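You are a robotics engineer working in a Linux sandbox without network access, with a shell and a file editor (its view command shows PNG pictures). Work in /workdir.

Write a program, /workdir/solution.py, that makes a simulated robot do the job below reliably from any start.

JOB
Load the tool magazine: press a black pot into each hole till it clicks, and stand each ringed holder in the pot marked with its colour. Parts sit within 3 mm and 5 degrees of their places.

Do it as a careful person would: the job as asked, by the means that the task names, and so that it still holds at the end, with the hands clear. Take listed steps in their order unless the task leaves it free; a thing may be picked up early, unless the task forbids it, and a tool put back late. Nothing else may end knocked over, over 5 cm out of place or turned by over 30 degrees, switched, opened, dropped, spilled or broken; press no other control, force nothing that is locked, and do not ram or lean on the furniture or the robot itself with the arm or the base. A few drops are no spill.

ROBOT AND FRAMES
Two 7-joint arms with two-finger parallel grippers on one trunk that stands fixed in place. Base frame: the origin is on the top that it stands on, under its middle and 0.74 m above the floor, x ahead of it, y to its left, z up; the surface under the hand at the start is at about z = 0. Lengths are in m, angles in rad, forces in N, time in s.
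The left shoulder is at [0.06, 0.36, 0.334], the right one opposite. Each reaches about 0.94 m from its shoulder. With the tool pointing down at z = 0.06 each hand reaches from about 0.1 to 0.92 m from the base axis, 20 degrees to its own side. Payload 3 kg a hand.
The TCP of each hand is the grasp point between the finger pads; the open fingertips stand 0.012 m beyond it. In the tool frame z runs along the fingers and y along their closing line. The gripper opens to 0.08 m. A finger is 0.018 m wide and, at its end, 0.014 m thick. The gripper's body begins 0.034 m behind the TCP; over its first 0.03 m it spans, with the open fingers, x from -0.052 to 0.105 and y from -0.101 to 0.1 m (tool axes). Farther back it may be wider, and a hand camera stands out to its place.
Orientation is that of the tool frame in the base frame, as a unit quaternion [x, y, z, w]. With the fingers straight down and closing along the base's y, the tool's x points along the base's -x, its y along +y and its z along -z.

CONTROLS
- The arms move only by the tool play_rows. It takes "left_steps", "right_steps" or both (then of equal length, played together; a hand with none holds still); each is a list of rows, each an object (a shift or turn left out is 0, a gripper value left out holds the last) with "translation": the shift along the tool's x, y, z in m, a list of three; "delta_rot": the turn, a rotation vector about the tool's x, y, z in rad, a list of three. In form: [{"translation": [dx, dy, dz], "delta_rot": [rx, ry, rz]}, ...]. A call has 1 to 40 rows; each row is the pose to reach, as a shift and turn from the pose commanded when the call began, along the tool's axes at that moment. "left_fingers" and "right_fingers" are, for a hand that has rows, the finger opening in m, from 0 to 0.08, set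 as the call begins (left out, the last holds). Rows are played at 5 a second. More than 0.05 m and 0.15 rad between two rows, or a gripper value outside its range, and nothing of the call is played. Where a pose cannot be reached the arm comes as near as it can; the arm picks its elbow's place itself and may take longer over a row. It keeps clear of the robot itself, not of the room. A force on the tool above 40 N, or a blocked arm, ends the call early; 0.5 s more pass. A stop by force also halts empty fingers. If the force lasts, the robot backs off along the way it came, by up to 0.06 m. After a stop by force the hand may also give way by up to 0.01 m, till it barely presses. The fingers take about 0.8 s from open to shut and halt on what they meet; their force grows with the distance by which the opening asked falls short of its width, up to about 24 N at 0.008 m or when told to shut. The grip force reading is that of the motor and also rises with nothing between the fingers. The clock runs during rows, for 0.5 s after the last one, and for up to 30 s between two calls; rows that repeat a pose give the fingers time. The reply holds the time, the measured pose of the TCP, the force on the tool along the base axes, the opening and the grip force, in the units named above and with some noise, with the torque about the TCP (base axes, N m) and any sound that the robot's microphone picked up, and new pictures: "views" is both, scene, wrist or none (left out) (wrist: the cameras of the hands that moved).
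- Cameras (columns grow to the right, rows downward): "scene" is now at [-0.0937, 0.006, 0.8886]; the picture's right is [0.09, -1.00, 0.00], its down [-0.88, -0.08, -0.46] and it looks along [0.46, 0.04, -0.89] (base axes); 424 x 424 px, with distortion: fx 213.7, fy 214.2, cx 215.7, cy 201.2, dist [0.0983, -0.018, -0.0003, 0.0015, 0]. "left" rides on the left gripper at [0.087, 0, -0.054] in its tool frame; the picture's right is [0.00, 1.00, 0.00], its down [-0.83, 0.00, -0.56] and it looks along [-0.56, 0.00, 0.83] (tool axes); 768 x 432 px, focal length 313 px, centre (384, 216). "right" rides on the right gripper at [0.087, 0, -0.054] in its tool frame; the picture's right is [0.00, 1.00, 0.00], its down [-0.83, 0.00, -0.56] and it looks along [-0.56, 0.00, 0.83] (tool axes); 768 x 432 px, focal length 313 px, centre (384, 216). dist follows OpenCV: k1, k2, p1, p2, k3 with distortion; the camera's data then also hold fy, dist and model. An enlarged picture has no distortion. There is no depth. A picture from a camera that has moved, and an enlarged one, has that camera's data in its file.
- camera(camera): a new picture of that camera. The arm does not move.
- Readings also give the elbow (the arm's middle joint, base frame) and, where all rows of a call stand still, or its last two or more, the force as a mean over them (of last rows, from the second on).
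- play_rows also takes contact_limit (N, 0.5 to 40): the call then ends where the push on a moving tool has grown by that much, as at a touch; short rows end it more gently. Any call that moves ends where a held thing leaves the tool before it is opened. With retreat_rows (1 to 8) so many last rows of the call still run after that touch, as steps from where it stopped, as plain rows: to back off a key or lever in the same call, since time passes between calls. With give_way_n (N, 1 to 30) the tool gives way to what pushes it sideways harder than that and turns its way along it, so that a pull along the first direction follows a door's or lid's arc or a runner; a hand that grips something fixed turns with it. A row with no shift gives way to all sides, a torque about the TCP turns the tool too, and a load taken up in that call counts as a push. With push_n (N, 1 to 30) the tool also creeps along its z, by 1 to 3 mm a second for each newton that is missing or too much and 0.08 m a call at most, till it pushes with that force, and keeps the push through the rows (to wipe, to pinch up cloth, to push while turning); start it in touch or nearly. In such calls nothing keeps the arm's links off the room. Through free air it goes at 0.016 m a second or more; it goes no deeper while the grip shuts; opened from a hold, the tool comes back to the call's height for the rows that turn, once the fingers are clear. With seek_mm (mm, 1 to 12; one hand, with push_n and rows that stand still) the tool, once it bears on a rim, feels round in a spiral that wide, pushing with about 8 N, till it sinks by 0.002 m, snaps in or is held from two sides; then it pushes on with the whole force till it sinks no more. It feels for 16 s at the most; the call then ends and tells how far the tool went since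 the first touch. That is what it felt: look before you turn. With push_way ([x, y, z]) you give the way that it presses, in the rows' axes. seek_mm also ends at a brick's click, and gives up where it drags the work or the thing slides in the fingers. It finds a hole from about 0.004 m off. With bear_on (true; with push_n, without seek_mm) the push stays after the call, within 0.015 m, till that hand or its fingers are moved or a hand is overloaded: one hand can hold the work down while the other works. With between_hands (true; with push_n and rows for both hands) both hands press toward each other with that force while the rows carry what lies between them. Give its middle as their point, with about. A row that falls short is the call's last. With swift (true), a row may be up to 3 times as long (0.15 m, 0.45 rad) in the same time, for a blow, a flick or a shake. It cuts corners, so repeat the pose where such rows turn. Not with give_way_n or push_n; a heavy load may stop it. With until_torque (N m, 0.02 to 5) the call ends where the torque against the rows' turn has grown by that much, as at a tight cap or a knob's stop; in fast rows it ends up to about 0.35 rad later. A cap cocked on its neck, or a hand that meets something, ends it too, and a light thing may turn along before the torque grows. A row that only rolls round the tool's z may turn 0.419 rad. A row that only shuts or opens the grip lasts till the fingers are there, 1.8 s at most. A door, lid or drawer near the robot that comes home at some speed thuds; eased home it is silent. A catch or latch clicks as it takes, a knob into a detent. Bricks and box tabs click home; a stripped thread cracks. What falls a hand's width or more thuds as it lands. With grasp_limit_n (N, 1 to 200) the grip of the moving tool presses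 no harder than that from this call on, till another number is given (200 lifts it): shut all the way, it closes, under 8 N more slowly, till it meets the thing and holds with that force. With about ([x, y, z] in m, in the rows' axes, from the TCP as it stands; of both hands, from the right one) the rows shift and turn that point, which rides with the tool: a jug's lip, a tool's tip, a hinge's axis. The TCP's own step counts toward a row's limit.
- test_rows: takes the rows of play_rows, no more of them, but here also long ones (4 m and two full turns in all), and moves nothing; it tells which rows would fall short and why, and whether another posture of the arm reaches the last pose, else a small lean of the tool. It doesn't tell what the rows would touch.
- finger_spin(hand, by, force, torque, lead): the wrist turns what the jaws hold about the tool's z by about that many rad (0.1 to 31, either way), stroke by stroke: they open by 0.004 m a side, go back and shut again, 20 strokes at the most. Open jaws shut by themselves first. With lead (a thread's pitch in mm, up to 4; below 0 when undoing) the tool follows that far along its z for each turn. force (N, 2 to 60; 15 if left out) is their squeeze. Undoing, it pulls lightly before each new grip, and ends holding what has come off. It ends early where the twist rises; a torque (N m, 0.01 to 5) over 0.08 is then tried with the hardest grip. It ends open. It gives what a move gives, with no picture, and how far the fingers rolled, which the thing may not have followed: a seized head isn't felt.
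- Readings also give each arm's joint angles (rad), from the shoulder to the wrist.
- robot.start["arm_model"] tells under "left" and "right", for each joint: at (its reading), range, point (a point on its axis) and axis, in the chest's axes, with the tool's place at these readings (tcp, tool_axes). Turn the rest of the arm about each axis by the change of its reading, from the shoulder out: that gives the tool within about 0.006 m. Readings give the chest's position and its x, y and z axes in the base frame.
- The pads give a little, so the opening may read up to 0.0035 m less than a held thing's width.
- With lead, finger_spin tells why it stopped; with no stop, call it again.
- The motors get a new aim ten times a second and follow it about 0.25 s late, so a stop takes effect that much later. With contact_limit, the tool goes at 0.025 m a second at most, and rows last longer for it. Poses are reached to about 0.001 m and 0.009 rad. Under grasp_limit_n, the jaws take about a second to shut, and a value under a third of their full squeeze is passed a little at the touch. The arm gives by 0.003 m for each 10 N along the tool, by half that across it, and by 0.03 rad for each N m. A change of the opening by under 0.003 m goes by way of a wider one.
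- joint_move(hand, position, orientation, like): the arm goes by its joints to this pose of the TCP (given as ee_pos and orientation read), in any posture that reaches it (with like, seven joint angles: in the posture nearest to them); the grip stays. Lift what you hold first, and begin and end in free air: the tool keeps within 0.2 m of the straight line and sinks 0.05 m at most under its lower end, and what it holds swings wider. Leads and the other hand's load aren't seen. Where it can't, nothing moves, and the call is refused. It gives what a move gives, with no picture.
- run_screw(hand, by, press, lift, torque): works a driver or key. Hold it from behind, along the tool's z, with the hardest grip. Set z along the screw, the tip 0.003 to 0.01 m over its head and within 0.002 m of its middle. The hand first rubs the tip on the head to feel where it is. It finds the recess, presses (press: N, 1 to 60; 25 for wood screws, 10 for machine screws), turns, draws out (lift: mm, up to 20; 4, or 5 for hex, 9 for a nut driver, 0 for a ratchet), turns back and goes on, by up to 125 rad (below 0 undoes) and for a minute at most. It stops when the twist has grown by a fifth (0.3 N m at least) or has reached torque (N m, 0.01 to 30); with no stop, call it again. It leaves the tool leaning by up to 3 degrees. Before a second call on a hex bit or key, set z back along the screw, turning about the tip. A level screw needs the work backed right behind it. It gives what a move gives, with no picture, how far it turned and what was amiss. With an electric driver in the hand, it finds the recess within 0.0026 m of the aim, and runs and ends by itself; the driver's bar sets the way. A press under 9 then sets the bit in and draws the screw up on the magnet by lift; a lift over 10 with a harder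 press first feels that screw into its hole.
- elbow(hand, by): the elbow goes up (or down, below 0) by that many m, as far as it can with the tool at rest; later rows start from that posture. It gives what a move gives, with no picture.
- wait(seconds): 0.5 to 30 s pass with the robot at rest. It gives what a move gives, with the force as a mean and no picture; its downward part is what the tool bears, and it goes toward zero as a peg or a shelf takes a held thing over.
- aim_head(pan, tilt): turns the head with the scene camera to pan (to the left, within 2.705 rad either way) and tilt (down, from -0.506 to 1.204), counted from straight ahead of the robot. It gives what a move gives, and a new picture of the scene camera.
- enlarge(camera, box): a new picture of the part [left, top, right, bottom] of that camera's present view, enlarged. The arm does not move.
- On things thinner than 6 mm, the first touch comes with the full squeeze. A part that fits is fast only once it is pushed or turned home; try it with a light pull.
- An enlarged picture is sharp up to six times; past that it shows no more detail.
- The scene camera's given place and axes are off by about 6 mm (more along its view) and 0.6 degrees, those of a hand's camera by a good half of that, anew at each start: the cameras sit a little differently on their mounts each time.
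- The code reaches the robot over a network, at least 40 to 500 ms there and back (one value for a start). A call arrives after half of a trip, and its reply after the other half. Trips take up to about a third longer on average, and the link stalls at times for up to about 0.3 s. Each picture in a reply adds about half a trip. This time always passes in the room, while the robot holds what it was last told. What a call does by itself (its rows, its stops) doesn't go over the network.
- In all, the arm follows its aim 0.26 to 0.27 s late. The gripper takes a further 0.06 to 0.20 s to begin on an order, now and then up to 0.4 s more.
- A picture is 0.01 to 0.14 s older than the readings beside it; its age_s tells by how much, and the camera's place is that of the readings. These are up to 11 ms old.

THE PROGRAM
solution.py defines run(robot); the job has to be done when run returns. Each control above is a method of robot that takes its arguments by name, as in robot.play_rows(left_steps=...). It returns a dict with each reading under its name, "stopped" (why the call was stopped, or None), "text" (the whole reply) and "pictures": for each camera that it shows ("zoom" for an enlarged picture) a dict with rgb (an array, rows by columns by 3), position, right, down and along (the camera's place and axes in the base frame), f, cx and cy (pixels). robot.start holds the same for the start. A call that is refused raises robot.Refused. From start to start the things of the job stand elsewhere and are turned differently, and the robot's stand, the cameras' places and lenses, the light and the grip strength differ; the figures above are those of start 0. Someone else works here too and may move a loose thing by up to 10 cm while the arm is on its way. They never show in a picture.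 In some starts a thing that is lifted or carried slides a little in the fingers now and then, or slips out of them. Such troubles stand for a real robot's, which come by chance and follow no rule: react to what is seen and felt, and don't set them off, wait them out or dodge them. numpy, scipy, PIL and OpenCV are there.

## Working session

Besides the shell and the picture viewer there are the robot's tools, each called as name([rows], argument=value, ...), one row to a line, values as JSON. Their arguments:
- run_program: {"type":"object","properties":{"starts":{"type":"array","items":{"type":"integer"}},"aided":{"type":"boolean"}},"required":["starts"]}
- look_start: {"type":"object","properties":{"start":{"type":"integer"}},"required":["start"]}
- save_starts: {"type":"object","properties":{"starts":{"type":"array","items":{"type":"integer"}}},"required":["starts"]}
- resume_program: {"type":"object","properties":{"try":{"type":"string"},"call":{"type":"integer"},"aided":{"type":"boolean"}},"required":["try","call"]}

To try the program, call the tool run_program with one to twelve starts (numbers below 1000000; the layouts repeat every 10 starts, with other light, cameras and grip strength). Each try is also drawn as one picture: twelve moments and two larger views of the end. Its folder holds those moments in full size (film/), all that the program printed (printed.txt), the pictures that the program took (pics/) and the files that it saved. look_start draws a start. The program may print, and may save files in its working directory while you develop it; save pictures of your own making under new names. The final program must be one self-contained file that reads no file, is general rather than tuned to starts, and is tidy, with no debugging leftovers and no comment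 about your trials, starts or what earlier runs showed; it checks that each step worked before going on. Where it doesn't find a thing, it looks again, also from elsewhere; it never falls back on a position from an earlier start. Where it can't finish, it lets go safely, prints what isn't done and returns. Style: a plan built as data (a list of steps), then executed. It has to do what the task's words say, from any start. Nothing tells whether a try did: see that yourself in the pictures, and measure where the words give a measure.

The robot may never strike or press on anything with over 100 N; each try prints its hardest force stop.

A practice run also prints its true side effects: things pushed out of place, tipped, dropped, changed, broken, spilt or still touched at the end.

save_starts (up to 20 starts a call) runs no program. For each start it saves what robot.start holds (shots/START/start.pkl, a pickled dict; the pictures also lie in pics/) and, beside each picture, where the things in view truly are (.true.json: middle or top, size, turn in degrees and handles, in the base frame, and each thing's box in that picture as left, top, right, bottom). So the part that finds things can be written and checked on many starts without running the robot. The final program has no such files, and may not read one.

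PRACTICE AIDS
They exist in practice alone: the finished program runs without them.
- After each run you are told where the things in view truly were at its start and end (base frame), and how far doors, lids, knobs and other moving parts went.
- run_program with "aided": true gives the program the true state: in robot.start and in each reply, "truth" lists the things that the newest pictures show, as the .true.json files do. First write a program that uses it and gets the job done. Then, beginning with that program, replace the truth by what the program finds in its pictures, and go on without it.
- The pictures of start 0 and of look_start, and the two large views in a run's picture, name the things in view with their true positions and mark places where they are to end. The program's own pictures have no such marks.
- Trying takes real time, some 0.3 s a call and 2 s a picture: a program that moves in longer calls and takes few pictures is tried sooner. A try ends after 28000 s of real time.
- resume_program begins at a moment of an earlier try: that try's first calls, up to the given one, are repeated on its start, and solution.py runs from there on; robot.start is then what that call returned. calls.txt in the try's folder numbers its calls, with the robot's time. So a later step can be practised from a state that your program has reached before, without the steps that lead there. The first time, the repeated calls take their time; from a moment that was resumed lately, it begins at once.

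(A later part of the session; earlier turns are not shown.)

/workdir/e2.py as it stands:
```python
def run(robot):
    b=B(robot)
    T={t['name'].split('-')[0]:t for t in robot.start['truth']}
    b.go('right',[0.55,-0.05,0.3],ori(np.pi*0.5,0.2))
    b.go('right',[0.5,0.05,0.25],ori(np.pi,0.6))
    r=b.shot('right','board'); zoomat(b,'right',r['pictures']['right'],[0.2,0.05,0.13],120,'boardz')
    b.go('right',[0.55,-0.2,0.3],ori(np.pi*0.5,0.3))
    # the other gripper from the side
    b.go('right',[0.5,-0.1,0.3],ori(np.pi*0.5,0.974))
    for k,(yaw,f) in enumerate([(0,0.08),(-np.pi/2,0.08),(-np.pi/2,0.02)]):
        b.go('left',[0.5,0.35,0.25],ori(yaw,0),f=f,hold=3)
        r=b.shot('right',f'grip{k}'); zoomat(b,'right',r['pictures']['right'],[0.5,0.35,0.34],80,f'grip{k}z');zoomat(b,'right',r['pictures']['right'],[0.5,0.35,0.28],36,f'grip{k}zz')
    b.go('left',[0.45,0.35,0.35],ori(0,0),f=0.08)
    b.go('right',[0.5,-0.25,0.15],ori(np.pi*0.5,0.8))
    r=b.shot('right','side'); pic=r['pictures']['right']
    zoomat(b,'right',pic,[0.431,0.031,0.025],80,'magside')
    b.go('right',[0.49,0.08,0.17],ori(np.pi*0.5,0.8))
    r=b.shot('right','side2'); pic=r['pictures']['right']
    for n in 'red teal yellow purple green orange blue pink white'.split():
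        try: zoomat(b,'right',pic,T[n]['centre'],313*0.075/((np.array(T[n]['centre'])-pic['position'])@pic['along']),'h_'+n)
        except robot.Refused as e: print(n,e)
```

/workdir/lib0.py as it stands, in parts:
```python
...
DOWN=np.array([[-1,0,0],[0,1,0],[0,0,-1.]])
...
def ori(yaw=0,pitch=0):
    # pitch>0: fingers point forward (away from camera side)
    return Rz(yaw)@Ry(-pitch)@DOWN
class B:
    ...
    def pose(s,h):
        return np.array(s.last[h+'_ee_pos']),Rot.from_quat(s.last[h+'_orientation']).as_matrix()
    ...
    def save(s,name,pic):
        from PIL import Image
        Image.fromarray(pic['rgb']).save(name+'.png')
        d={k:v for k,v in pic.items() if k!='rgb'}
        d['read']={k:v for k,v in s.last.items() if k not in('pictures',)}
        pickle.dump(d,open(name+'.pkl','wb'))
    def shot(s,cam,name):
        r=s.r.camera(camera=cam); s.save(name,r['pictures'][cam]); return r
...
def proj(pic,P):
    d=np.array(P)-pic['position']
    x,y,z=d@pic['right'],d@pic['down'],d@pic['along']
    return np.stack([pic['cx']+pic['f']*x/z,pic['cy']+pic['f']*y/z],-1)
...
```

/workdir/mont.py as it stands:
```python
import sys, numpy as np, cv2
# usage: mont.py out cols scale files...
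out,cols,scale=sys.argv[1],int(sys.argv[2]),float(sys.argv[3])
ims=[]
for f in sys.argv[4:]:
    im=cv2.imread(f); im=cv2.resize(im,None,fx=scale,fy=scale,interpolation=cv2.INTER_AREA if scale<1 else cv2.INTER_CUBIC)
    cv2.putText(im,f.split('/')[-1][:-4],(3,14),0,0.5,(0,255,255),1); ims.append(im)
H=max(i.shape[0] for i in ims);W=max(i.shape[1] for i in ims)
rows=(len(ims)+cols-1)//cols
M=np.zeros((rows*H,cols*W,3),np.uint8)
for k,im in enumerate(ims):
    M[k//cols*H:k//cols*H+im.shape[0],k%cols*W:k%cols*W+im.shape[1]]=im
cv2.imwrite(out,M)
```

View /workdir/v/a.png

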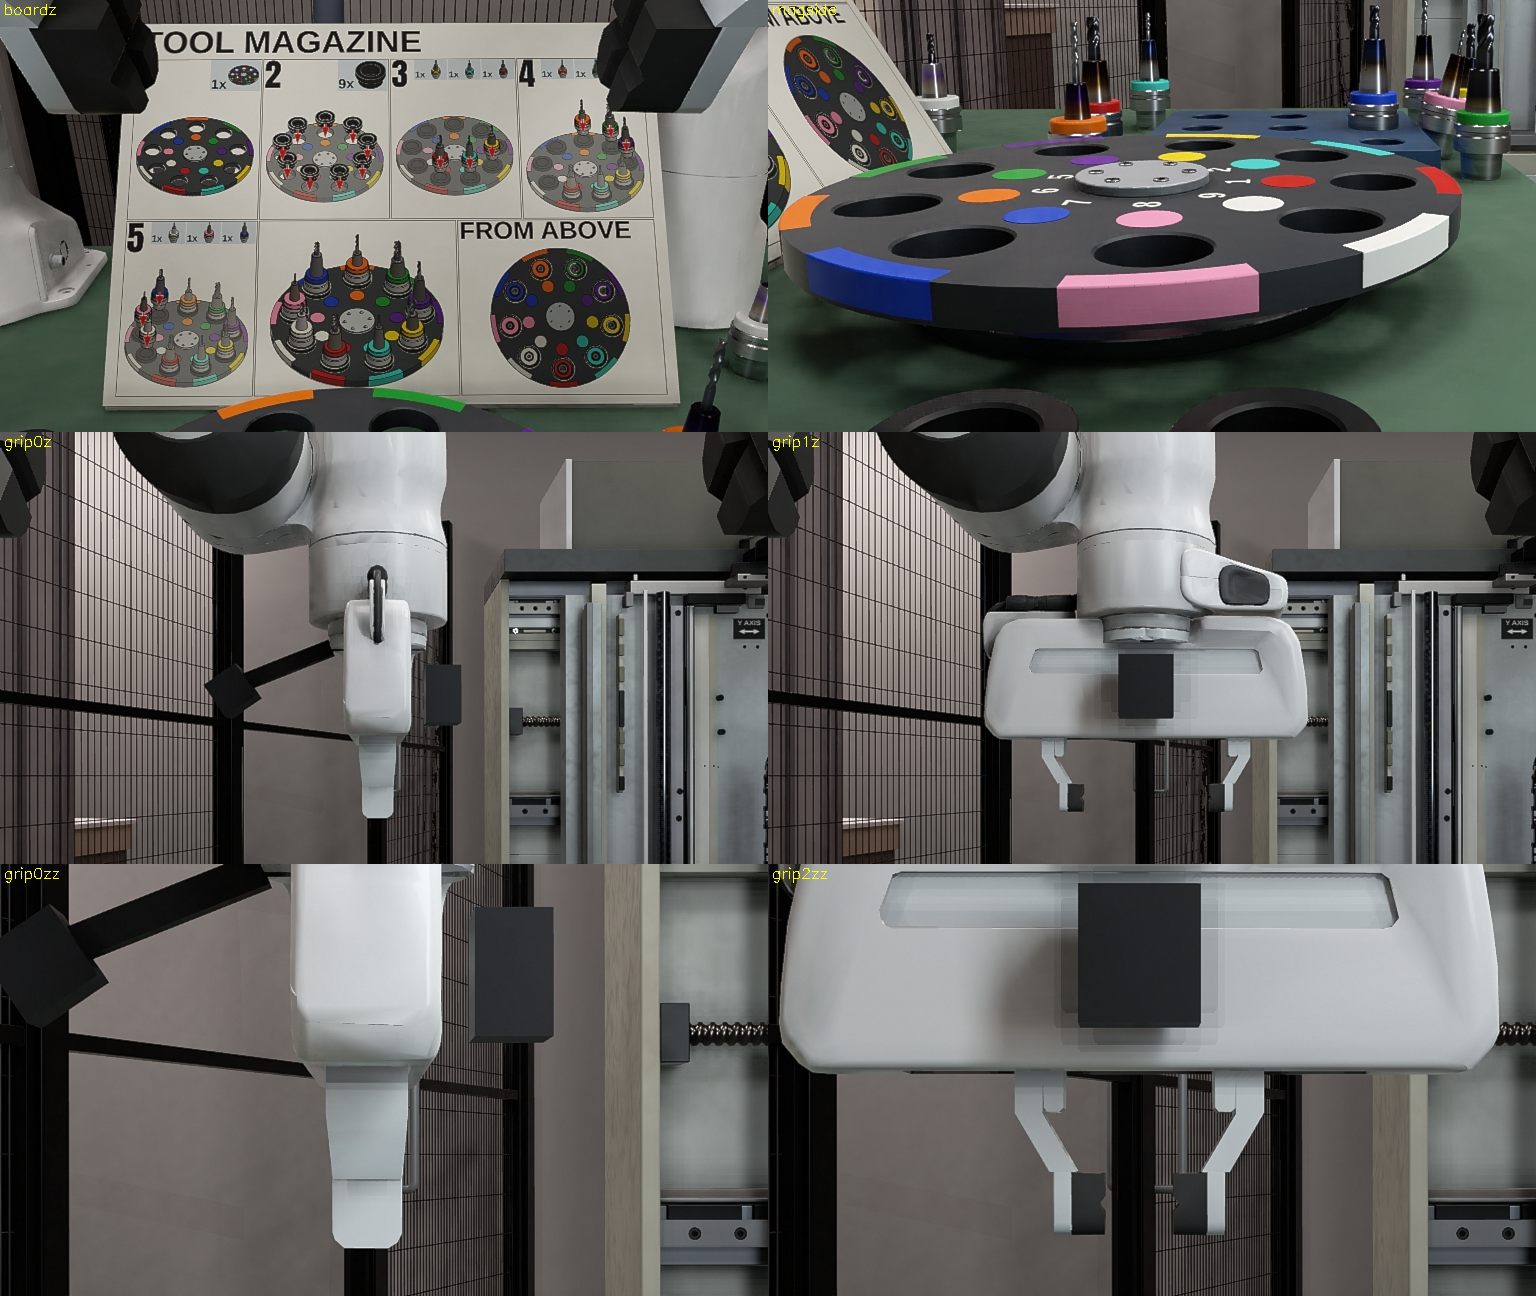

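```bash
cd /workdir; cat > side.py <<'EOF'
import cv2,pickle,numpy as np,json
from lib0 import *
def load(f):
    d=pickle.load(open(f+'.pkl','rb')); d['rgb']=cv2.imread(f+'.png')[...,::-1].copy(); return d
def side(pic,P,w,z0,z1,s=4,grid=10):
    P=np.array(P,float); d=P-pic['position']; d[2]=0; d/=np.linalg.norm(d); u=np.array([d[1],-d[0],0])
    a=np.arange(-w*s,w*s)/s; z=np.arange(z1*s,z0*s,-1)/s
    A,Z=np.meshgrid(a,z)
    Q=P+A[...,None]/1000*u+Z[...,None]/1000*np.array([0,0,1])
    uv=proj(pic,Q).astype(np.float32)
    im=cv2.remap(pic['rgb'],uv[...,0]-.5,uv[...,1]-.5,cv2.INTER_CUBIC)
    im=(255*(im/255.)**0.6).astype(np.uint8)[...,::-1].copy()
    o=im.copy()
    for g in range(-300,400,grid):
        if z0<g<z1: cv2.line(o,(0,int((z1-g)*s)),(im.shape[1],int((z1-g)*s)),(0,255,255),1); cv2.putText(im,str(g),(0,int((z1-g)*s)),0,0.4,(0,255,255));cv2.putText(o,str(g),(0,int((z1-g)*s)),0,0.4,(0,255,255))
        if -w<g<w: cv2.line(o,(int((g+w)*s),0),(int((g+w)*s),im.shape[0]),(0,255,255) if g else (0,0,255),1)
    return cv2.addWeighted(im,.75,o,.25,0)
if __name__=='__main__':
    T={t['name'].split('-')[0]:t for t in json.load(open('shots/0/pics/000_scene.true.json'))['things']}
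    ims=[]
    for n in 'red teal yellow purple green orange blue pink white'.split():
        pic=load('runs/004_start0/h_'+n); c=T[n]['centre']
        ims.append(side(pic,[c[0],c[1],max(0,T[n]['foot_top_z'][0])],25,-8,135,s=4))
    cv2.imwrite('v/a.png',np.hstack(ims))
    a=load('runs/004_start0/grip0z');b=load('runs/004_start0/grip2z')
    cv2.imwrite('v/b.png',np.hstack([side(p,p['read']['left_ee_pos'],125,-20,200,s=3) for p in (a,b)]))
EOF
python3 side.py
```

```text
(no output)
```

View /workdir/v/a.png

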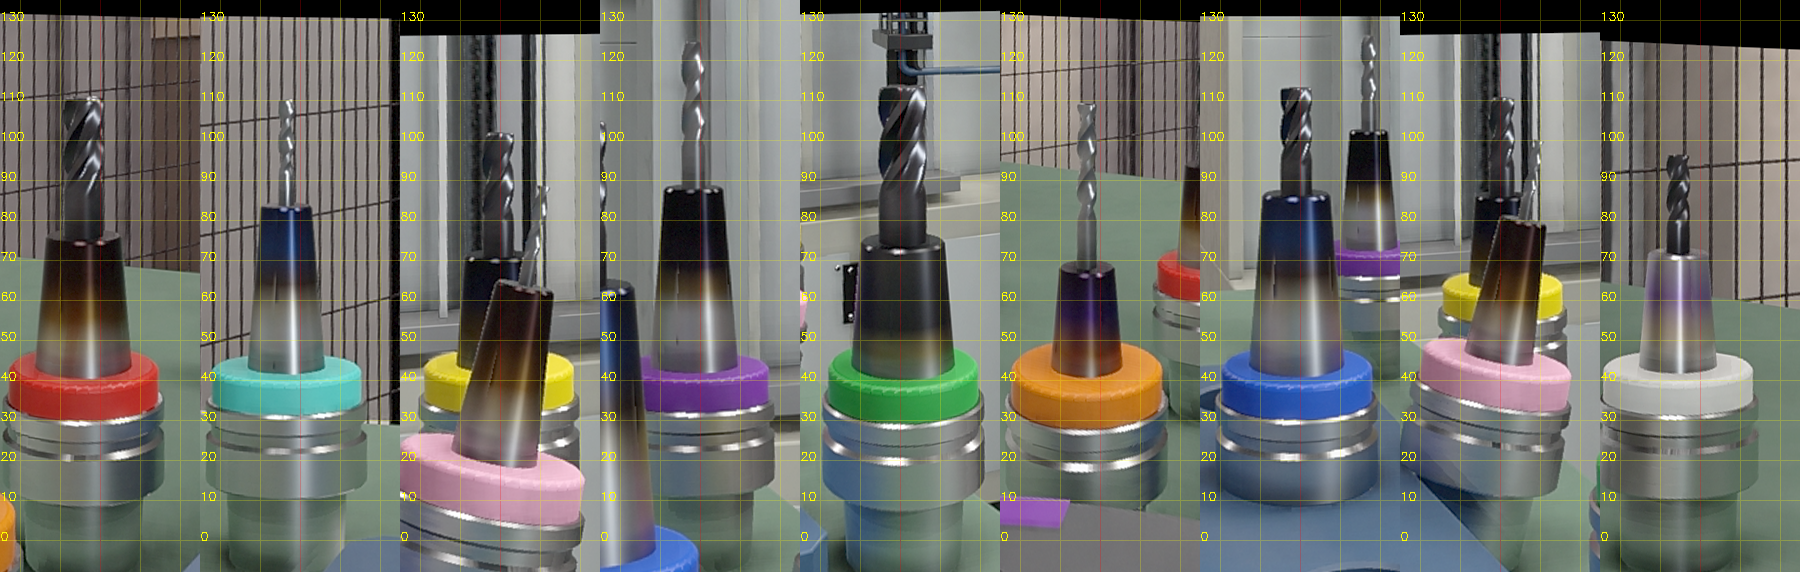

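View /workdir/v/b.png

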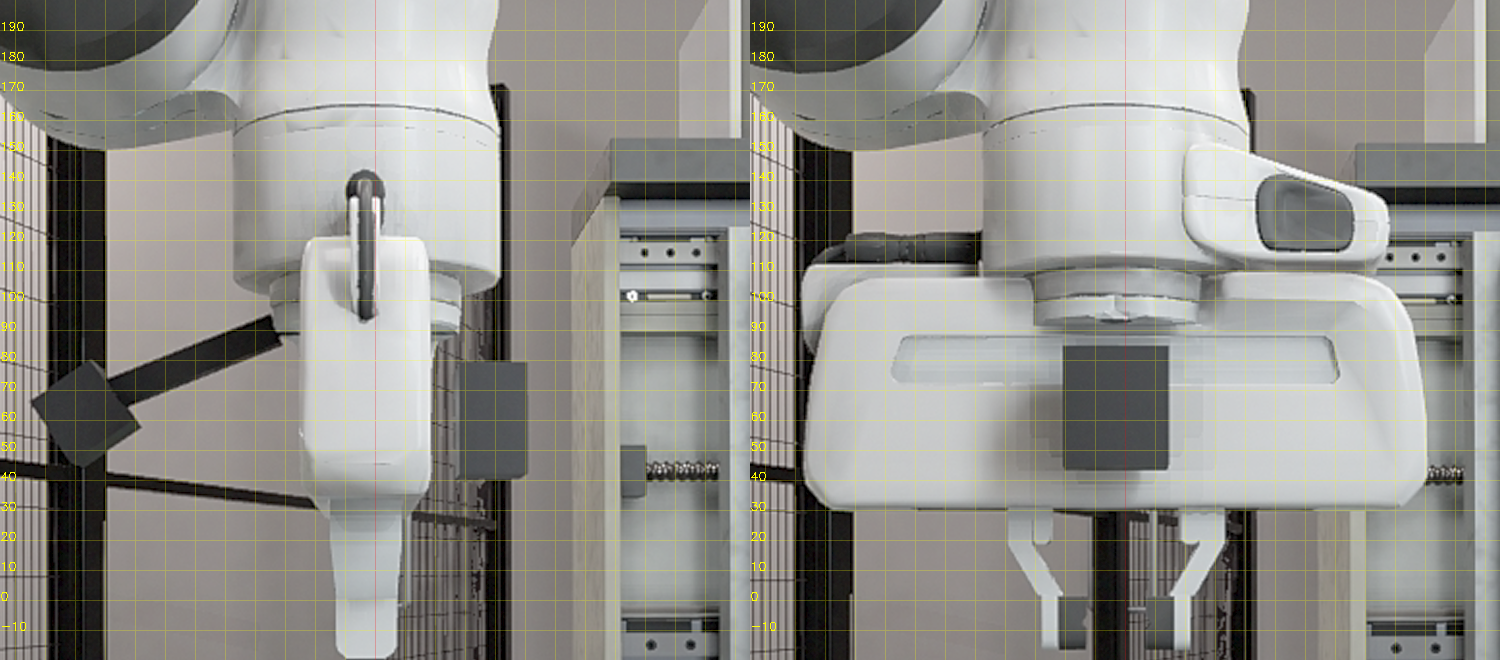

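```bash
cd /workdir; cat >> lib0.py <<'EOF'
class C(B):
    """tracks the commanded pose"""
    def __init__(s,robot):
        B.__init__(s,robot); s.cmd={h:s.pose(h) for h in('left','right')}
    def sync(s,h): s.cmd[h]=s.pose(h)
    def go(s,h,p,R=None,f=None,step=0.04,hold=0,rs=0.13,say=False,**kw):
        p0,R0=s.cmd[h]; p=np.array(p,float)
        if R is None: R=R0
        d=R0.T@(p-p0); rv=Rot.from_matrix(R0.T@R).as_rotvec()
        n=int(max(1,np.ceil(np.linalg.norm(d)/step),np.ceil(np.linalg.norm(rv)/rs)))
        rows=[dict(translation=list(map(float,d*k/n)),delta_rot=list(map(float,rv*k/n))) for k in range(1,n+1)]
        kw[h+'_steps']=rows+[rows[-1]]*hold
        if f is not None: kw[h+'_fingers']=f
        s.last=s.r.play_rows(**kw); s.cmd[h]=(p,R)
        p1,R1=s.pose(h)
        print(h[0],np.round(p,4),'t',s.last['time'],'e',np.round((p1-p)*1000,1),np.round(Rot.from_matrix(R1@R.T).as_rotvec()*1000),'F',s.last[h+'_force'],'M',s.last[h+'_moment'],'op',s.last[h+'_opening'],s.last[h+'_finger_force'],s.last['stopped'])
        extra=[l for l in s.last['text'].split('\n') if not l.startswith(('left','right','chest','head','time'))]
        if extra: print('    ',extra,[k for k in s.last if not k.startswith(('left','right','chest','head','time','text','truth','pictures','stopped'))])
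        if s.last['stopped'] or 'push_n' in kw: s.sync(h)
        return s.last
CAM=np.array([0.087,0,-0.054]); ALONG=np.array([-0.5618,0,0.8272])
def view(P,R,dist): return np.array(P)-R@(CAM+dist*ALONG)
EOF
cat > e3.py <<'EOF'
def run(robot):
    b=C(robot)
    M=np.array(robot.start['truth'][0]['centre']);M[2]=0.045
    for h,sg in(('right',1),('left',-1)):
        o='left' if h=='right' else 'right'
        b.go(o,[0.45,sg*0.45,0.35],ori(0,0))
        for k,(yaw,pitch,dist) in enumerate([(0,-0.5,0.3),(-0.9,0,0.3),(0.9,-0.3,0.25),(1.8,0,0.3),(3.0,0,0.28),(1.5,-0.5,0.35),(0,0,0.2)]):
            R=ori(sg*yaw,pitch)
            r=b.go(h,view(M,R,dist),R,hold=1,views='wrist'); b.save(f'{h}{k}a',r['pictures'][h])
            b.shot(h,f'{h}{k}b')
        p=np.array([0.45,0.05,0.15])
        b.go(h,p)
        for d in [(0,0,0),(0.5,0,0),(1,0,0),(1.5,0,0),(2,0,0),(0,0,0),(0,0.5,0),(0,1,0),(0,2,0),(0,0,0),(0,0,-1),(0,0,-2),(0,0,-20),(0,0,0),(0,0,-20)]:
            b.go(h,p+np.array(d)/1000)
        b.go(h,p+[0,0,0.15])
EOF
cat lib0.py e3.py > solution.py
```

```text
(no output)
```

run_program(starts=[2], aided=true)

```text
start 2: the program ran to its end; ended at 92 s after 64 calls; force stops 0; side effects: none; picture: runs/005_start2/film.png
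truly, at the start (base frame, m): tool magazine middle [0.495, 0.094, 0.025], turned 88.0 degrees; red-ringed holder middle [0.623, 0.557, 0.057], turned 175.0 degrees; teal-ringed holder middle [0.692, 0.287, 0.057], turned -36.0 degrees; yellow-ringed holder middle [0.338, 0.412, 0.053], turned 140.0 degrees; purple-ringed holder middle [0.556, 0.524, 0.064], turned -25.0 degrees; green-ringed holder middle [0.684, 0.206, 0.058], turned 11.0 degrees; orange-ringed holder middle [0.477, 0.438, 0.062], turned 90.0 degrees; blue-ringed holder middle [0.697, 0.415, 0.058], turned -22.0 degrees; pink-ringed holder middle [0.448, 0.529, 0.051], turned -176.0 degrees; white-ringed holder middle [0.361, 0.34, 0.05], turned 42.0 degrees; magazine pot middle [0.613, -0.258, 0.018], turned 90.0 degrees; magazine pot middle [0.687, -0.149, 0.013], turned -67.0 degrees; magazine pot middle [0.613, -0.122, 0.018], turned 90.0 degrees; magazine pot middle [0.545, -0.258, 0.018], turned 90.0 degrees; magazine pot middle [0.391, -0.125, 0.013], turned -170.0 degrees; magazine pot middle [0.545, -0.122, 0.018], turned 90.0 degrees
truly, at the end (base frame, m): tool magazine middle [0.495, 0.094, 0.025], turned 88.0 degrees; red-ringed holder middle [0.623, 0.557, 0.057], turned 175.0 degrees; teal-ringed holder middle [0.692, 0.287, 0.057], turned -36.0 degrees; yellow-ringed holder middle [0.338, 0.412, 0.053], turned 140.0 degrees; purple-ringed holder middle [0.556, 0.524, 0.064], turned -25.0 degrees; green-ringed holder middle [0.684, 0.206, 0.058], turned 11.0 degrees; orange-ringed holder middle [0.477, 0.438, 0.062], turned 90.0 degrees; blue-ringed holder middle [0.697, 0.415, 0.058], turned -22.0 degrees; pink-ringed holder middle [0.448, 0.529, 0.051], turned -176.0 degrees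; white-ringed holder middle [0.361, 0.34, 0.05], turned 42.0 degrees; magazine pot middle [0.613, -0.258, 0.018], turned 90.0 degrees; magazine pot middle [0.687, -0.149, 0.013], turned -67.0 degrees; magazine pot middle [0.613, -0.122, 0.018], turned 90.0 degrees; magazine pot middle [0.545, -0.258, 0.018], turned 90.0 degrees; magazine pot middle [0.391, -0.125, 0.013], turned -170.0 degrees; magazine pot middle [0.545, -0.122, 0.018], turned 90.0 degrees
-1.  2.  1.] F [0.5, -0.6, 0.3] M [0.03, 0.02, -0.02] op 0.0801 0.0 None
l [0.5646 0.1039 0.2226] t 65.4 e [-0.5  0.2  0.4] [4. 0. 5.] F [0.6, 0.7, -0.1] M [0.0, -0.01, 0.0] op 0.0801 0.0 None
l [0.4962 0.0773 0.3042] t 69.8 e [ 0.  -0.1  0.2] [ 5. -2.  0.] F [-0.8, 0.6, 0.2] M [0.03, -0.02, 0.0] op 0.0801 0.0 None
l [0.4696 0.094  0.1564] t 74.1 e [-0.1 -0.3 -0.2] [-2.  4.  2.] F [-1.2, 0.3, 1.0] M [-0.01, 0.01, -0.04] op 0.0801 0.1 None
l [0.45 0.05 0.15] t 76.0 e [-0.1  0.   0.5] [0. 4. 0.] F [0.9, 0.2, -0.1] M [-0.03, 0.02, 0.01] op 0.0801 0.2 None
l [0.45 0.05 0.15] t 77.0 e [-0.1  0.   0.6] [-2.  4.  0.] F [-0.1, 0.6, 0.3] M [-0.01, 0.01, -0.01] op 0.0801 0.0 None
l [0.4505 0.05   0.15  ] t 77.9 e [-0.6  0.   0.6] [-2.  4.  0.] F [-0.7, 1.2, -0.8] M [-0.01, 0.02, -0.01] op 0.0801 0.1 None
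l [0.451 0.05  0.15 ] t 78.8 e [ 0.   0.1 -0.6] [-2.  4.  0.] F [-0.2, 0.1, -0.7] M [-0.03, -0.02, -0.01] op 0.0801 0.1 None
l [0.4515 0.05   0.15  ] t 79.8 e [-0.6  0.1 -0.6] [-2.  4.  0.] F [0.6, 0.1, 1.1] M [0.02, 0.0, 0.0] op 0.0801 0.0 None
l [0.452 0.05  0.15 ] t 80.7 e [ 0.2 -0.7 -0.4] [-2.  4.  0.] F [-0.5, 0.6, 0.1] M [0.01, 0.01, 0.01] op 0.0801 0.1 None
l [0.45 0.05 0.15] t 81.6 e [-0.2  0.2 -0.6] [-2.  4.  0.] F [0.2, -0.2, 0.1] M [-0.02, -0.01, -0.05] op 0.0801 0.1 None
l [0.45   0.0505 0.15  ] t 82.6 e [-0.1 -0.4 -0.4] [-2.  4.  0.] F [-0.3, 0.1, -0.3] M [-0.01, 0.02, -0.02] op 0.0801 0.1 None
l [0.45  0.051 0.15 ] t 83.5 e [-0.2  0.2  0.3] [-2.  4.  0.] F [-0.3, -1.0, -0.5] M [0.01, 0.01, 0.01] op 0.0801 0.1 None
l [0.45  0.052 0.15 ] t 84.4 e [1.  0.3 0.4] [-2.  4.  0.] F [0.3, -0.3, 1.2] M [0.01, 0.0, 0.01] op 0.0801 0.1 None
l [0.45 0.05 0.15] t 85.3 e [ 0.9 -0.3  0.4] [-2.  4.  0.] F [1.0, 0.5, 0.0] M [0.0, 0.01, 0.03] op 0.0801 0.0 None
l [0.45  0.05  0.149] t 86.3 e [-0.3 -0.3  0. ] [-2.  4.  0.] F [0.5, 0.3, 0.2] M [0.0, 0.02, 0.0] op 0.0801 0.1 None
l [0.45  0.05  0.148] t 87.2 e [-0.2 -0.2  0.2] [-2.  4.  0.] F [0.2, -0.6, 0.0] M [0.03, -0.04, 0.02] op 0.0801 0.1 None
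l [0.45 0.05 0.13] t 88.2 e [-0.3 -0.2 -0.1] [-2.  4.  0.] F [-0.5, -0.8, -0.5] M [0.01, -0.01, -0.03] op 0.0801 0.0 None
l [0.45 0.05 0.15] t 89.1 e [ 0.2 -0.3 -0.5] [-2.  4.  0.] F [-0.1, 0.6, 0.3] M [-0.02, -0.04, -0.01] op 0.0801 0.2 None
l [0.45 0.05 0.13] t 90.0 e [-0.6  0.  -0.2] [-2.  4.  0.] F [0.5, -0.3, 0.3] M [-0.03, -0.04, 0.02] op 0.0801 0.1 None
l [0.45 0.05 0.3 ] t 91.9 e [-0.1  0.2  0.6] [-2.  4.  0.] F [-0.1, -0.6, -0.5] M [0.0, 0.04, -0.01] op 0.0801 0.0 None
```

```bash
cd /workdir; cut -d'F' -f1 runs/005_start2/printed.txt | head -26; R=runs/005_start2; python3 mont.py v/a.png 3 0.6 $R/right?a.png $R/left[01]a.png
```

```text
l [0.45 0.45 0.35] t 1.1 e [-0.2  0.1  0.4] [ 0. -2.  0.] 
r [0.5165 0.094  0.2545] t 2.8 e [-0.5  0.2  0.4] [-4. -1. -1.] 
r [0.4443 0.1579 0.2392] t 6.2 e [0.8 0.1 0. ] [ 0.  0. -2.] 
r [0.4913 0.0894 0.2068] t 10.7 e [-0.3 -0.7 -0.4] [-2.  0.  2.] 
r [0.5135 0.0146 0.2392] t 14.0 e [-0.3  0.3 -0.3] [ 0.  0. -1.] 
r [0.5646 0.0841 0.2226] t 17.8 e [ 0.3 -0.1  0.1] [ 4. -2.  4.] 
r [0.4962 0.1107 0.3042] t 22.1 e [ 0.2 -0.1 -0.1] [1. 4. 1.] 
r [0.4696 0.094  0.1564] t 26.4 e [-0.  -0.1  0.9] [ 0.  4. -2.] 
r [0.45 0.05 0.15] t 28.3 e [ 0.2 -1.2  0. ] [2. 2. 0.] 
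r [0.45 0.05 0.15] t 29.3 e [ 0.2 -0.9  0. ] [-2.  4.  0.] 
r [0.4505 0.05   0.15  ] t 30.2 e [ 0.4 -0.6  0.2] [-2.  4.  0.] 
r [0.451 0.05  0.15 ] t 31.1 e [-0.1 -0.6  0.2] [-2.  4.  0.] 
r [0.4515 0.05   0.15  ] t 32.1 e [-0.6 -0.6  0.2] [-2.  4.  0.] 
r [0.452 0.05  0.15 ] t 33.0 e [ 0.2 -0.6 -0.1] [-2.  4.  0.] 
r [0.45 0.05 0.15] t 33.9 e [ 0.2 -0.7 -0.1] [0. 4. 0.] 
r [0.45   0.0505 0.15  ] t 34.9 e [-0.1 -0.3 -0.1] [-2.  4.  0.] 
r [0.45  0.051 0.15 ] t 35.8 e [ 0.  -0.9 -0.1] [-2.  4.  0.] 
r [0.45  0.052 0.15 ] t 36.7 e [ 0.  -0.3  0. ] [-2.  4.  0.] 
r [0.45 0.05 0.15] t 37.7 e [ 0.   0.  -0.3] [-2.  4.  0.] 
r [0.45  0.05  0.149] t 38.6 e [ 0.   0.1 -0.2] [-2.  4.  0.] 
r [0.45  0.05  0.148] t 39.5 e [ 0.1  0.2 -0.3] [-2.  4.  0.] 
r [0.45 0.05 0.13] t 40.5 e [ 0.  -0.4 -0.4] [0. 4. 0.] 
r [0.45 0.05 0.15] t 41.4 e [-0.4 -0.8 -0.2] [-2.  4.  0.] 
r [0.45 0.05 0.13] t 42.3 e [-0.4  0.2 -0.4] [0. 4. 0.] 
r [0.45 0.05 0.3 ] t 44.1 e [ 0.  -0.5  0.4] [0. 0. 0.] 
r [ 0.45 -0.45  0.35] t 47.4 e [-0.4  0.1 -0.3] [4. 2. 2.] 
```

View /workdir/v/a.png

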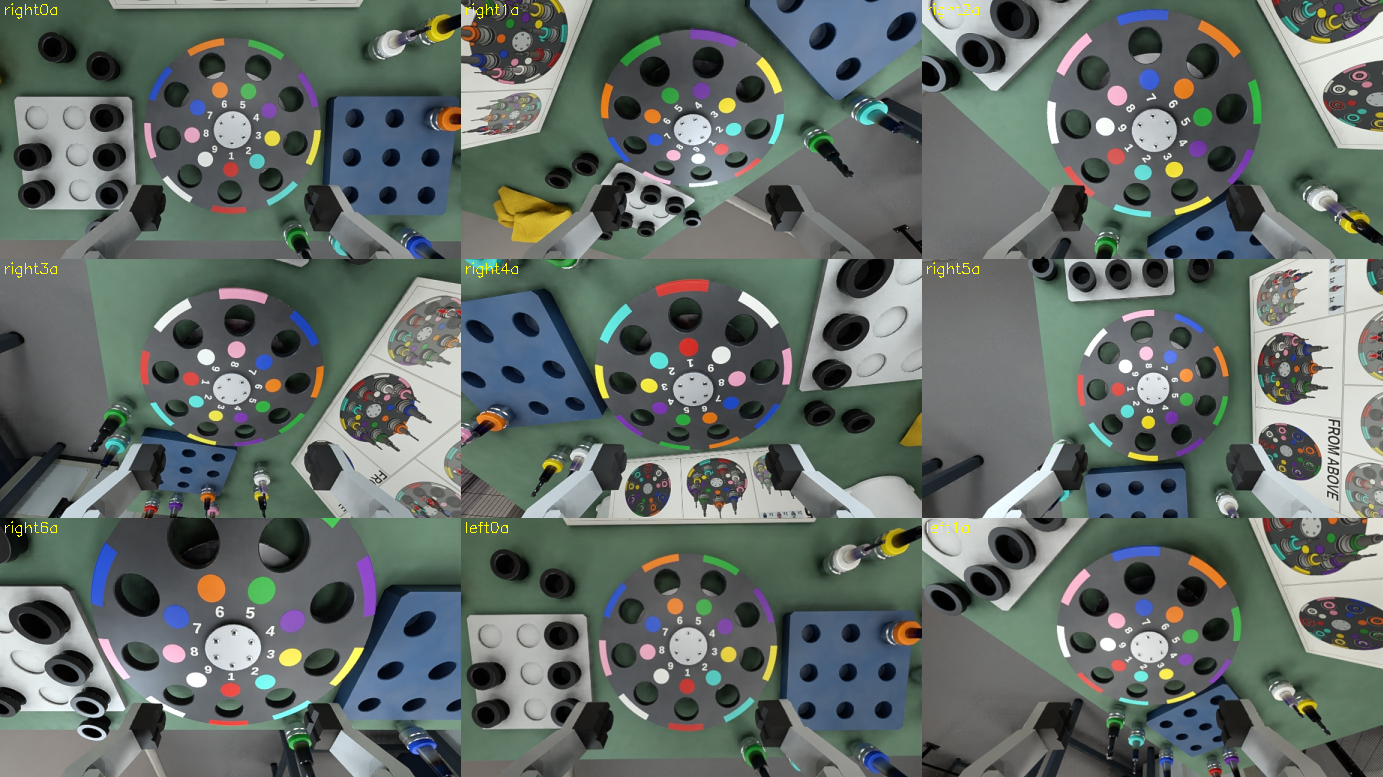

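```bash
cd /workdir; cat > cal1.py <<'EOF'
from side import *
from scipy.optimize import least_squares
from scipy.ndimage import gaussian_filter1d
import sys
def axes(pic): 
    A=np.stack([pic['right'],pic['down'],pic['along']],1); u,_,v=np.linalg.svd(A); return u@v
def cam(pic,m):
    A=axes(pic); return pic['position']+A@m[:3], A@Rot.from_rotvec(m[3:6]).as_matrix(), pic['f']*(1+m[6])
def pr(pic,m,P):
    o,A,f=cam(pic,m); q=(P-o)@A; return q[...,:2]/q[...,2:]*f+[pic['cx']-.5,pic['cy']-.5]
def bp(pic,m,uv,z):
    o,A,f=cam(pic,m); n=(uv-[pic['cx']-.5,pic['cy']-.5])/f; n=n*(1+m[7]*(n**2).sum(1,keepdims=True)); d=np.c_[n,np.ones(len(uv))]@A.T
    t=(z-o[2])/d[:,2]; return o+d*t[:,None], t/f
def edges(pic,m,c,r,w,n=40):
    a=np.arange(n)*2*np.pi/n; s=np.linspace(-w,w,41)
    P=c+(r+s)[None,:,None]*np.stack([np.cos(a),np.sin(a),0*a],1)[:,None]
    uv=pr(pic,m,P).astype(np.float32)
    if uv.min()<2 or uv[...,0].max()>765 or uv[...,1].max()>429: return np.zeros((0,2))
    v=cv2.remap(pic['rgb'].astype(np.float32),uv[...,0],uv[...,1],cv2.INTER_CUBIC)
    g=np.linalg.norm(gaussian_filter1d(v,2,axis=1,order=1),axis=2)
    k=g[:,2:-2].argmax(1)+2; i=np.arange(n)
    d=0.5*(g[i,k-1]-g[i,k+1])/(g[i,k-1]-2*g[i,k]+g[i,k+1]-1e-9)
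    return uv[i,k]+np.clip(d,-1,1)[:,None]*(uv[i,k+1]-uv[i,k])
R='runs/005_start2/'
pic=load(R+'right0b')
xs=np.arange(-150,150,0.25)/1000
X,Y=np.meshgrid(xs,xs); uv=pr(pic,np.zeros(8),np.stack([0.495+X,0.094-Y,0.045+0*X],-1)).astype(np.float32)
cv2.imwrite('v/a.png',cv2.resize(cv2.remap(pic['rgb'],uv[...,0],uv[...,1],cv2.INTER_CUBIC)[...,::-1],(600,600)))
for h in('right','left'):
  for ab in 'ab':
    pics=[load(R+f'{h}{k}{ab}') for k in range(7)]
    x=np.r_[np.zeros(8),0.495,0.094,0.045,np.radians(-2),0.064,0.012,0.105,0.0195,0]
    def cs(x,kind):
        a=x[11]+np.arange(9)*2*np.pi/9; return x[8:11]+x[12+2*kind]*np.stack([np.cos(a),np.sin(a),0*a],1)+[0,0,kind*x[16]]
    for w in (0.007,0.004,0.003):
        E=[(p,k,kind,edges(p,x,cs(x,kind)[k],x[13+2*kind],w)) for p in pics for k in range(9) for kind in(0,1)]
        E=[e for e in E if len(e[3])]
        def res(x):
            out=[]
            for p,k,kind,uv in E:
                c=cs(x,kind)[k]; P,s=bp(p,x,uv,c[2]); out.append((np.linalg.norm(P-c,axis=1)-x[13+2*kind])/s)
            return np.concatenate(out)
        s=least_squares(res,x,loss='soft_l1',f_scale=0.3,x_scale=1e-3,max_nfev=12); x=s.x
    print(h,ab,np.round(x*1000,2),np.median(abs(s.fun)))
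EOF
python3 cal1.py
```

```text
right a [-2.7800e+00 -2.5000e-01 -3.2400e+00  2.7000e-01  1.3700e+00  1.5400e+00
 -1.0040e+01  1.5250e+01  4.9636e+02  9.3580e+01  4.5090e+01 -4.5510e+01
  6.6730e+01  1.2630e+01  1.0633e+02  2.0520e+01 -1.0700e+00] 0.2831993741648574
right b [-2.9900e+00 -1.8000e-01 -3.1400e+00  2.0000e-01  2.1600e+00 -1.6000e-01
 -1.1770e+01  1.6780e+01  4.9637e+02  9.3610e+01  4.5250e+01 -4.3560e+01
  6.6810e+01  1.2650e+01  1.0644e+02  2.0550e+01 -1.0300e+00] 0.28826932884247214
left a [ 4.0500e+00  1.0000e+00  1.1000e-01  2.5000e-01  3.4800e+00  1.0400e+01
 -2.6800e+00  2.1450e+01  4.9466e+02  9.3200e+01  4.4160e+01 -4.0770e+01
  6.6190e+01  1.2610e+01  1.0555e+02  2.0320e+01 -1.0900e+00] 0.28676043559736875
left b [  4.07   1.19   0.     0.82   3.39  10.62  -5.93  21.68 494.64  93.18
  44.2  -40.94  66.41  12.66 105.89  20.4   -1.04] 0.28231878198902405
```

```bash
cd /workdir; sed -n '1,/^R=/p' cal1.py > cal0.py; cat > cal2.py <<'EOF'
from cal0 import *
np.set_printoptions(suppress=True,linewidth=200)
for h in('right','left'):
  for ab in 'b':
   for free in ([],[6],[6,7]):
    pics=[load(R+f'{h}{k}{ab}') for k in range(7)]
    x=np.r_[np.zeros(8),0.495,0.094,0.045,np.radians(-2),0.066,0.0125]
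    idx=[i for i in range(14) if i not in(6,7) or i in free]
    def cs(x):
        a=x[11]+np.arange(9)*2*np.pi/9; return x[8:11]+x[12]*np.stack([np.cos(a),np.sin(a),0*a],1)
    for w in (0.007,0.004,0.003):
        E=[(i,k,edges(p,x,cs(x)[k],x[13],w)) for i,p in enumerate(pics) for k in range(9)]
        def res(y):
            out=[];x[idx]=y
            for i,k,uv in E:
                c=cs(x)[k]; P,s=bp(pics[i],x,uv,c[2]); out.append((np.linalg.norm(P-c,axis=1)-x[13])/s)
            return np.concatenate(out)
        s=least_squares(res,x[idx].copy(),loss='soft_l1',f_scale=0.3,x_scale=1e-3,max_nfev=12); x[idx]=s.x
    print(h,ab,np.round(x*1000,2),np.median(abs(s.fun)))
    if free==[]:
      for i in range(7):
        D=[]
        for j,k,uv in E:
            if j==i:
                c=cs(x)[k]; P,s=bp(pics[i],x,uv,c[2]); D.append(np.r_[(P.mean(0)-c)[:2],np.linalg.norm(P-P.mean(0),axis=1).mean()]*[2,2,1])
        D=np.array(D)*1000; u=(cs(x)-x[8:11])[:,:2]/x[12]; print('   ',i,D.mean(0).round(2),D.std(0).round(2),(D[:,:2]*u).sum(1).mean().round(2),np.cross(u,D[:,:2]).mean().round(2))
EOF
python3 cal2.py 2>/dev/null
```

```text
right b [ -2.89  -0.18  -3.55   0.32   1.99  -0.02   0.     0.   496.23  93.69  45.14 -43.71  66.08  12.51] 0.17625676100730775
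    0 [-0.05 -0.04 12.45] [0.06 0.02 0.18] -0.03 0.01
    1 [ 0.12 -0.13 12.5 ] [0.11 0.09 0.16] 0.07 0.01
    2 [ 0.01  0.17 12.46] [0.05 0.04 0.15] -0.01 -0.02
    3 [ 0.22 -0.16 12.55] [0.04 0.12 0.1 ] -0.07 -0.06
    4 [-0.06  0.06 12.65] [0.05 0.03 0.05] 0.02 -0.04
    5 [-0.16 -0.06 12.46] [0.08 0.05 0.2 ] -0.01 0.0
    6 [-0.04  0.01 12.44] [0.05 0.06 0.16] 0.03 0.03
right b [ -2.87  -0.15  -3.5    0.4    1.96  -0.06   3.88   0.   496.23  93.69  45.13 -43.68  65.82  12.46] 0.1740602077344759
right b [ -2.87  -0.21  -2.45   0.23   1.94  -0.21   2.13  29.41 496.22  93.69  45.11 -43.53  65.8   12.47] 0.16973599305831646
left b [  4.01   1.18  -1.25   0.92   3.58  10.87   0.     0.   494.51  93.24  44.19 -41.18  66.25  12.62] 0.1712888463208052
    0 [ 0.06 -0.03 12.56] [0.06 0.04 0.16] -0.02 -0.01
    1 [-0.13 -0.07 12.54] [0.14 0.08 0.15] -0.14 0.01
    2 [-0.17  0.01 12.61] [0.05 0.04 0.11] -0.03 -0.01
    3 [ 0.02 -0.13 12.79] [0.03 0.1  0.12] 0.08 0.01
    4 [ 0.03  0.05 12.79] [0.07 0.03 0.05] 0.04 -0.03
    5 [ 0.08 -0.06 12.6 ] [0.08 0.05 0.23] -0.07 -0.02
    6 [ 0.11  0.06 12.53] [0.1  0.04 0.19] 0.07 0.04
left b [  4.01   1.17  -1.04   0.91   3.4   11.03  11.61   0.   494.5   93.23  44.12 -41.32  65.46  12.47] 0.16452676786425297
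left b [  4.03   1.13   0.33   0.78   3.37  11.9    7.94  39.43 494.5   93.23  44.12 -42.2   65.53  12.51] 0.1661853892240127
```

```bash
cd /workdir; python3 -c "
from side import *
a=side(load('runs/003_start0/r_potz'),[0.628,-0.317,0],35,-20,50,s=8,grid=5)
b=side(load('runs/004_start0/magside'),[0.431+0.142*0.2,0.031-0.142*0.98,0],45,-10,60,s=8,grid=5)
cv2.imwrite('v/a.png',np.hstack([a,b]))"
cat > e4.py <<'EOF'
def run(robot):
    b=C(robot)
    def hole(h,k):
        c,a=(([0.4962,0.0937],-0.0436) if h=='right' else ([0.4945,0.0932],-0.041))
        a+=k*2*np.pi/9
        return np.array([c[0]+0.1055*np.cos(a),c[1]+0.1055*np.sin(a),0])
    Z=np.array([0,0,1.]); h='right'
    b.go('left',[0.45,0.45,0.35],DOWN)
    for n,(P,k) in enumerate([([0.545,-0.122,0],0),([0.613,-0.122,0],2),([0.545,-0.258,0],5)]):
        P=np.array(P)+[0.001,0,0]
        b.go(h,P+Z*0.08,DOWN,f=0.07); b.shot(h,f'p{n}a')
        b.go(h,P+Z*0.035); b.shot(h,f'p{n}b')
        b.go(h,P+Z*0.035,f=0,hold=2)
        b.go(h,P+Z*0.1,hold=3); b.shot(h,f'p{n}c')
        H=hole(h,k)
        b.go(h,H+Z*0.1)
        b.go(h,H+Z*0.08); b.shot(h,f'p{n}d')
        if n==0:
            for z in np.arange(0.076,0.050,-0.0015):
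                r=b.go(h,H+Z*z,hold=2)
                if r['stopped']: break
        elif n==1:
            b.go(h,H+Z*0.076+[0.002,0,0])
            b.go(h,H+Z*0.076+[0.002,0,0],hold=2,push_n=25,seek_mm=4)
        else:
            b.go(h,H+Z*0.05,step=0.003,contact_limit=5)
            b.go(h,b.cmd[h][0],hold=8,push_n=25)
        b.shot(h,f'p{n}e')
        b.go(h,b.pose(h)[0],f=0.06,hold=2)
        b.go(h,H+Z*0.1); b.shot(h,f'p{n}f')
    b.go(h,[0.45,-0.3,0.3])
    h='left'
    for n,(P,top,k) in enumerate([([0.623,0.557,0],0.114,0),([0.338,0.412,0],0.105,2),([0.477,0.438,0],0.118,5)]):
        P=np.array(P)
        b.go(h,P+Z*0.2,DOWN,f=0.05); b.shot(h,f'h{n}a')
        b.go(h,P+Z*(top-0.025)); b.shot(h,f'h{n}b')
        b.go(h,P+Z*(top-0.042),step=0.001,contact_limit=2)
        z=b.pose(h)[0][2]+0.001
        b.go(h,P+Z*z,hold=2)
        b.go(h,P+Z*z,f=0,hold=2); b.shot(h,f'h{n}c')
        b.go(h,P+Z*0.26,hold=8); b.shot(h,f'h{n}d')
        H=hole(h,k)
        b.go(h,H+Z*0.26)
        b.go(h,H+Z*(z+0.06),hold=2); b.shot(h,f'h{n}e')
        b.go(h,H+Z*(z+0.028),step=0.003,contact_limit=5)
        b.go(h,b.pose(h)[0],f=0.05,hold=2)
        b.go(h,H+Z*0.22); r=b.shot(h,f'h{n}f')
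    print([(t['name'][:4],t['foot_top_z'],t['tilt']) for t in r['truth']])
EOF
cat lib0.py e4.py > solution.py
```

```text
(no output)
```

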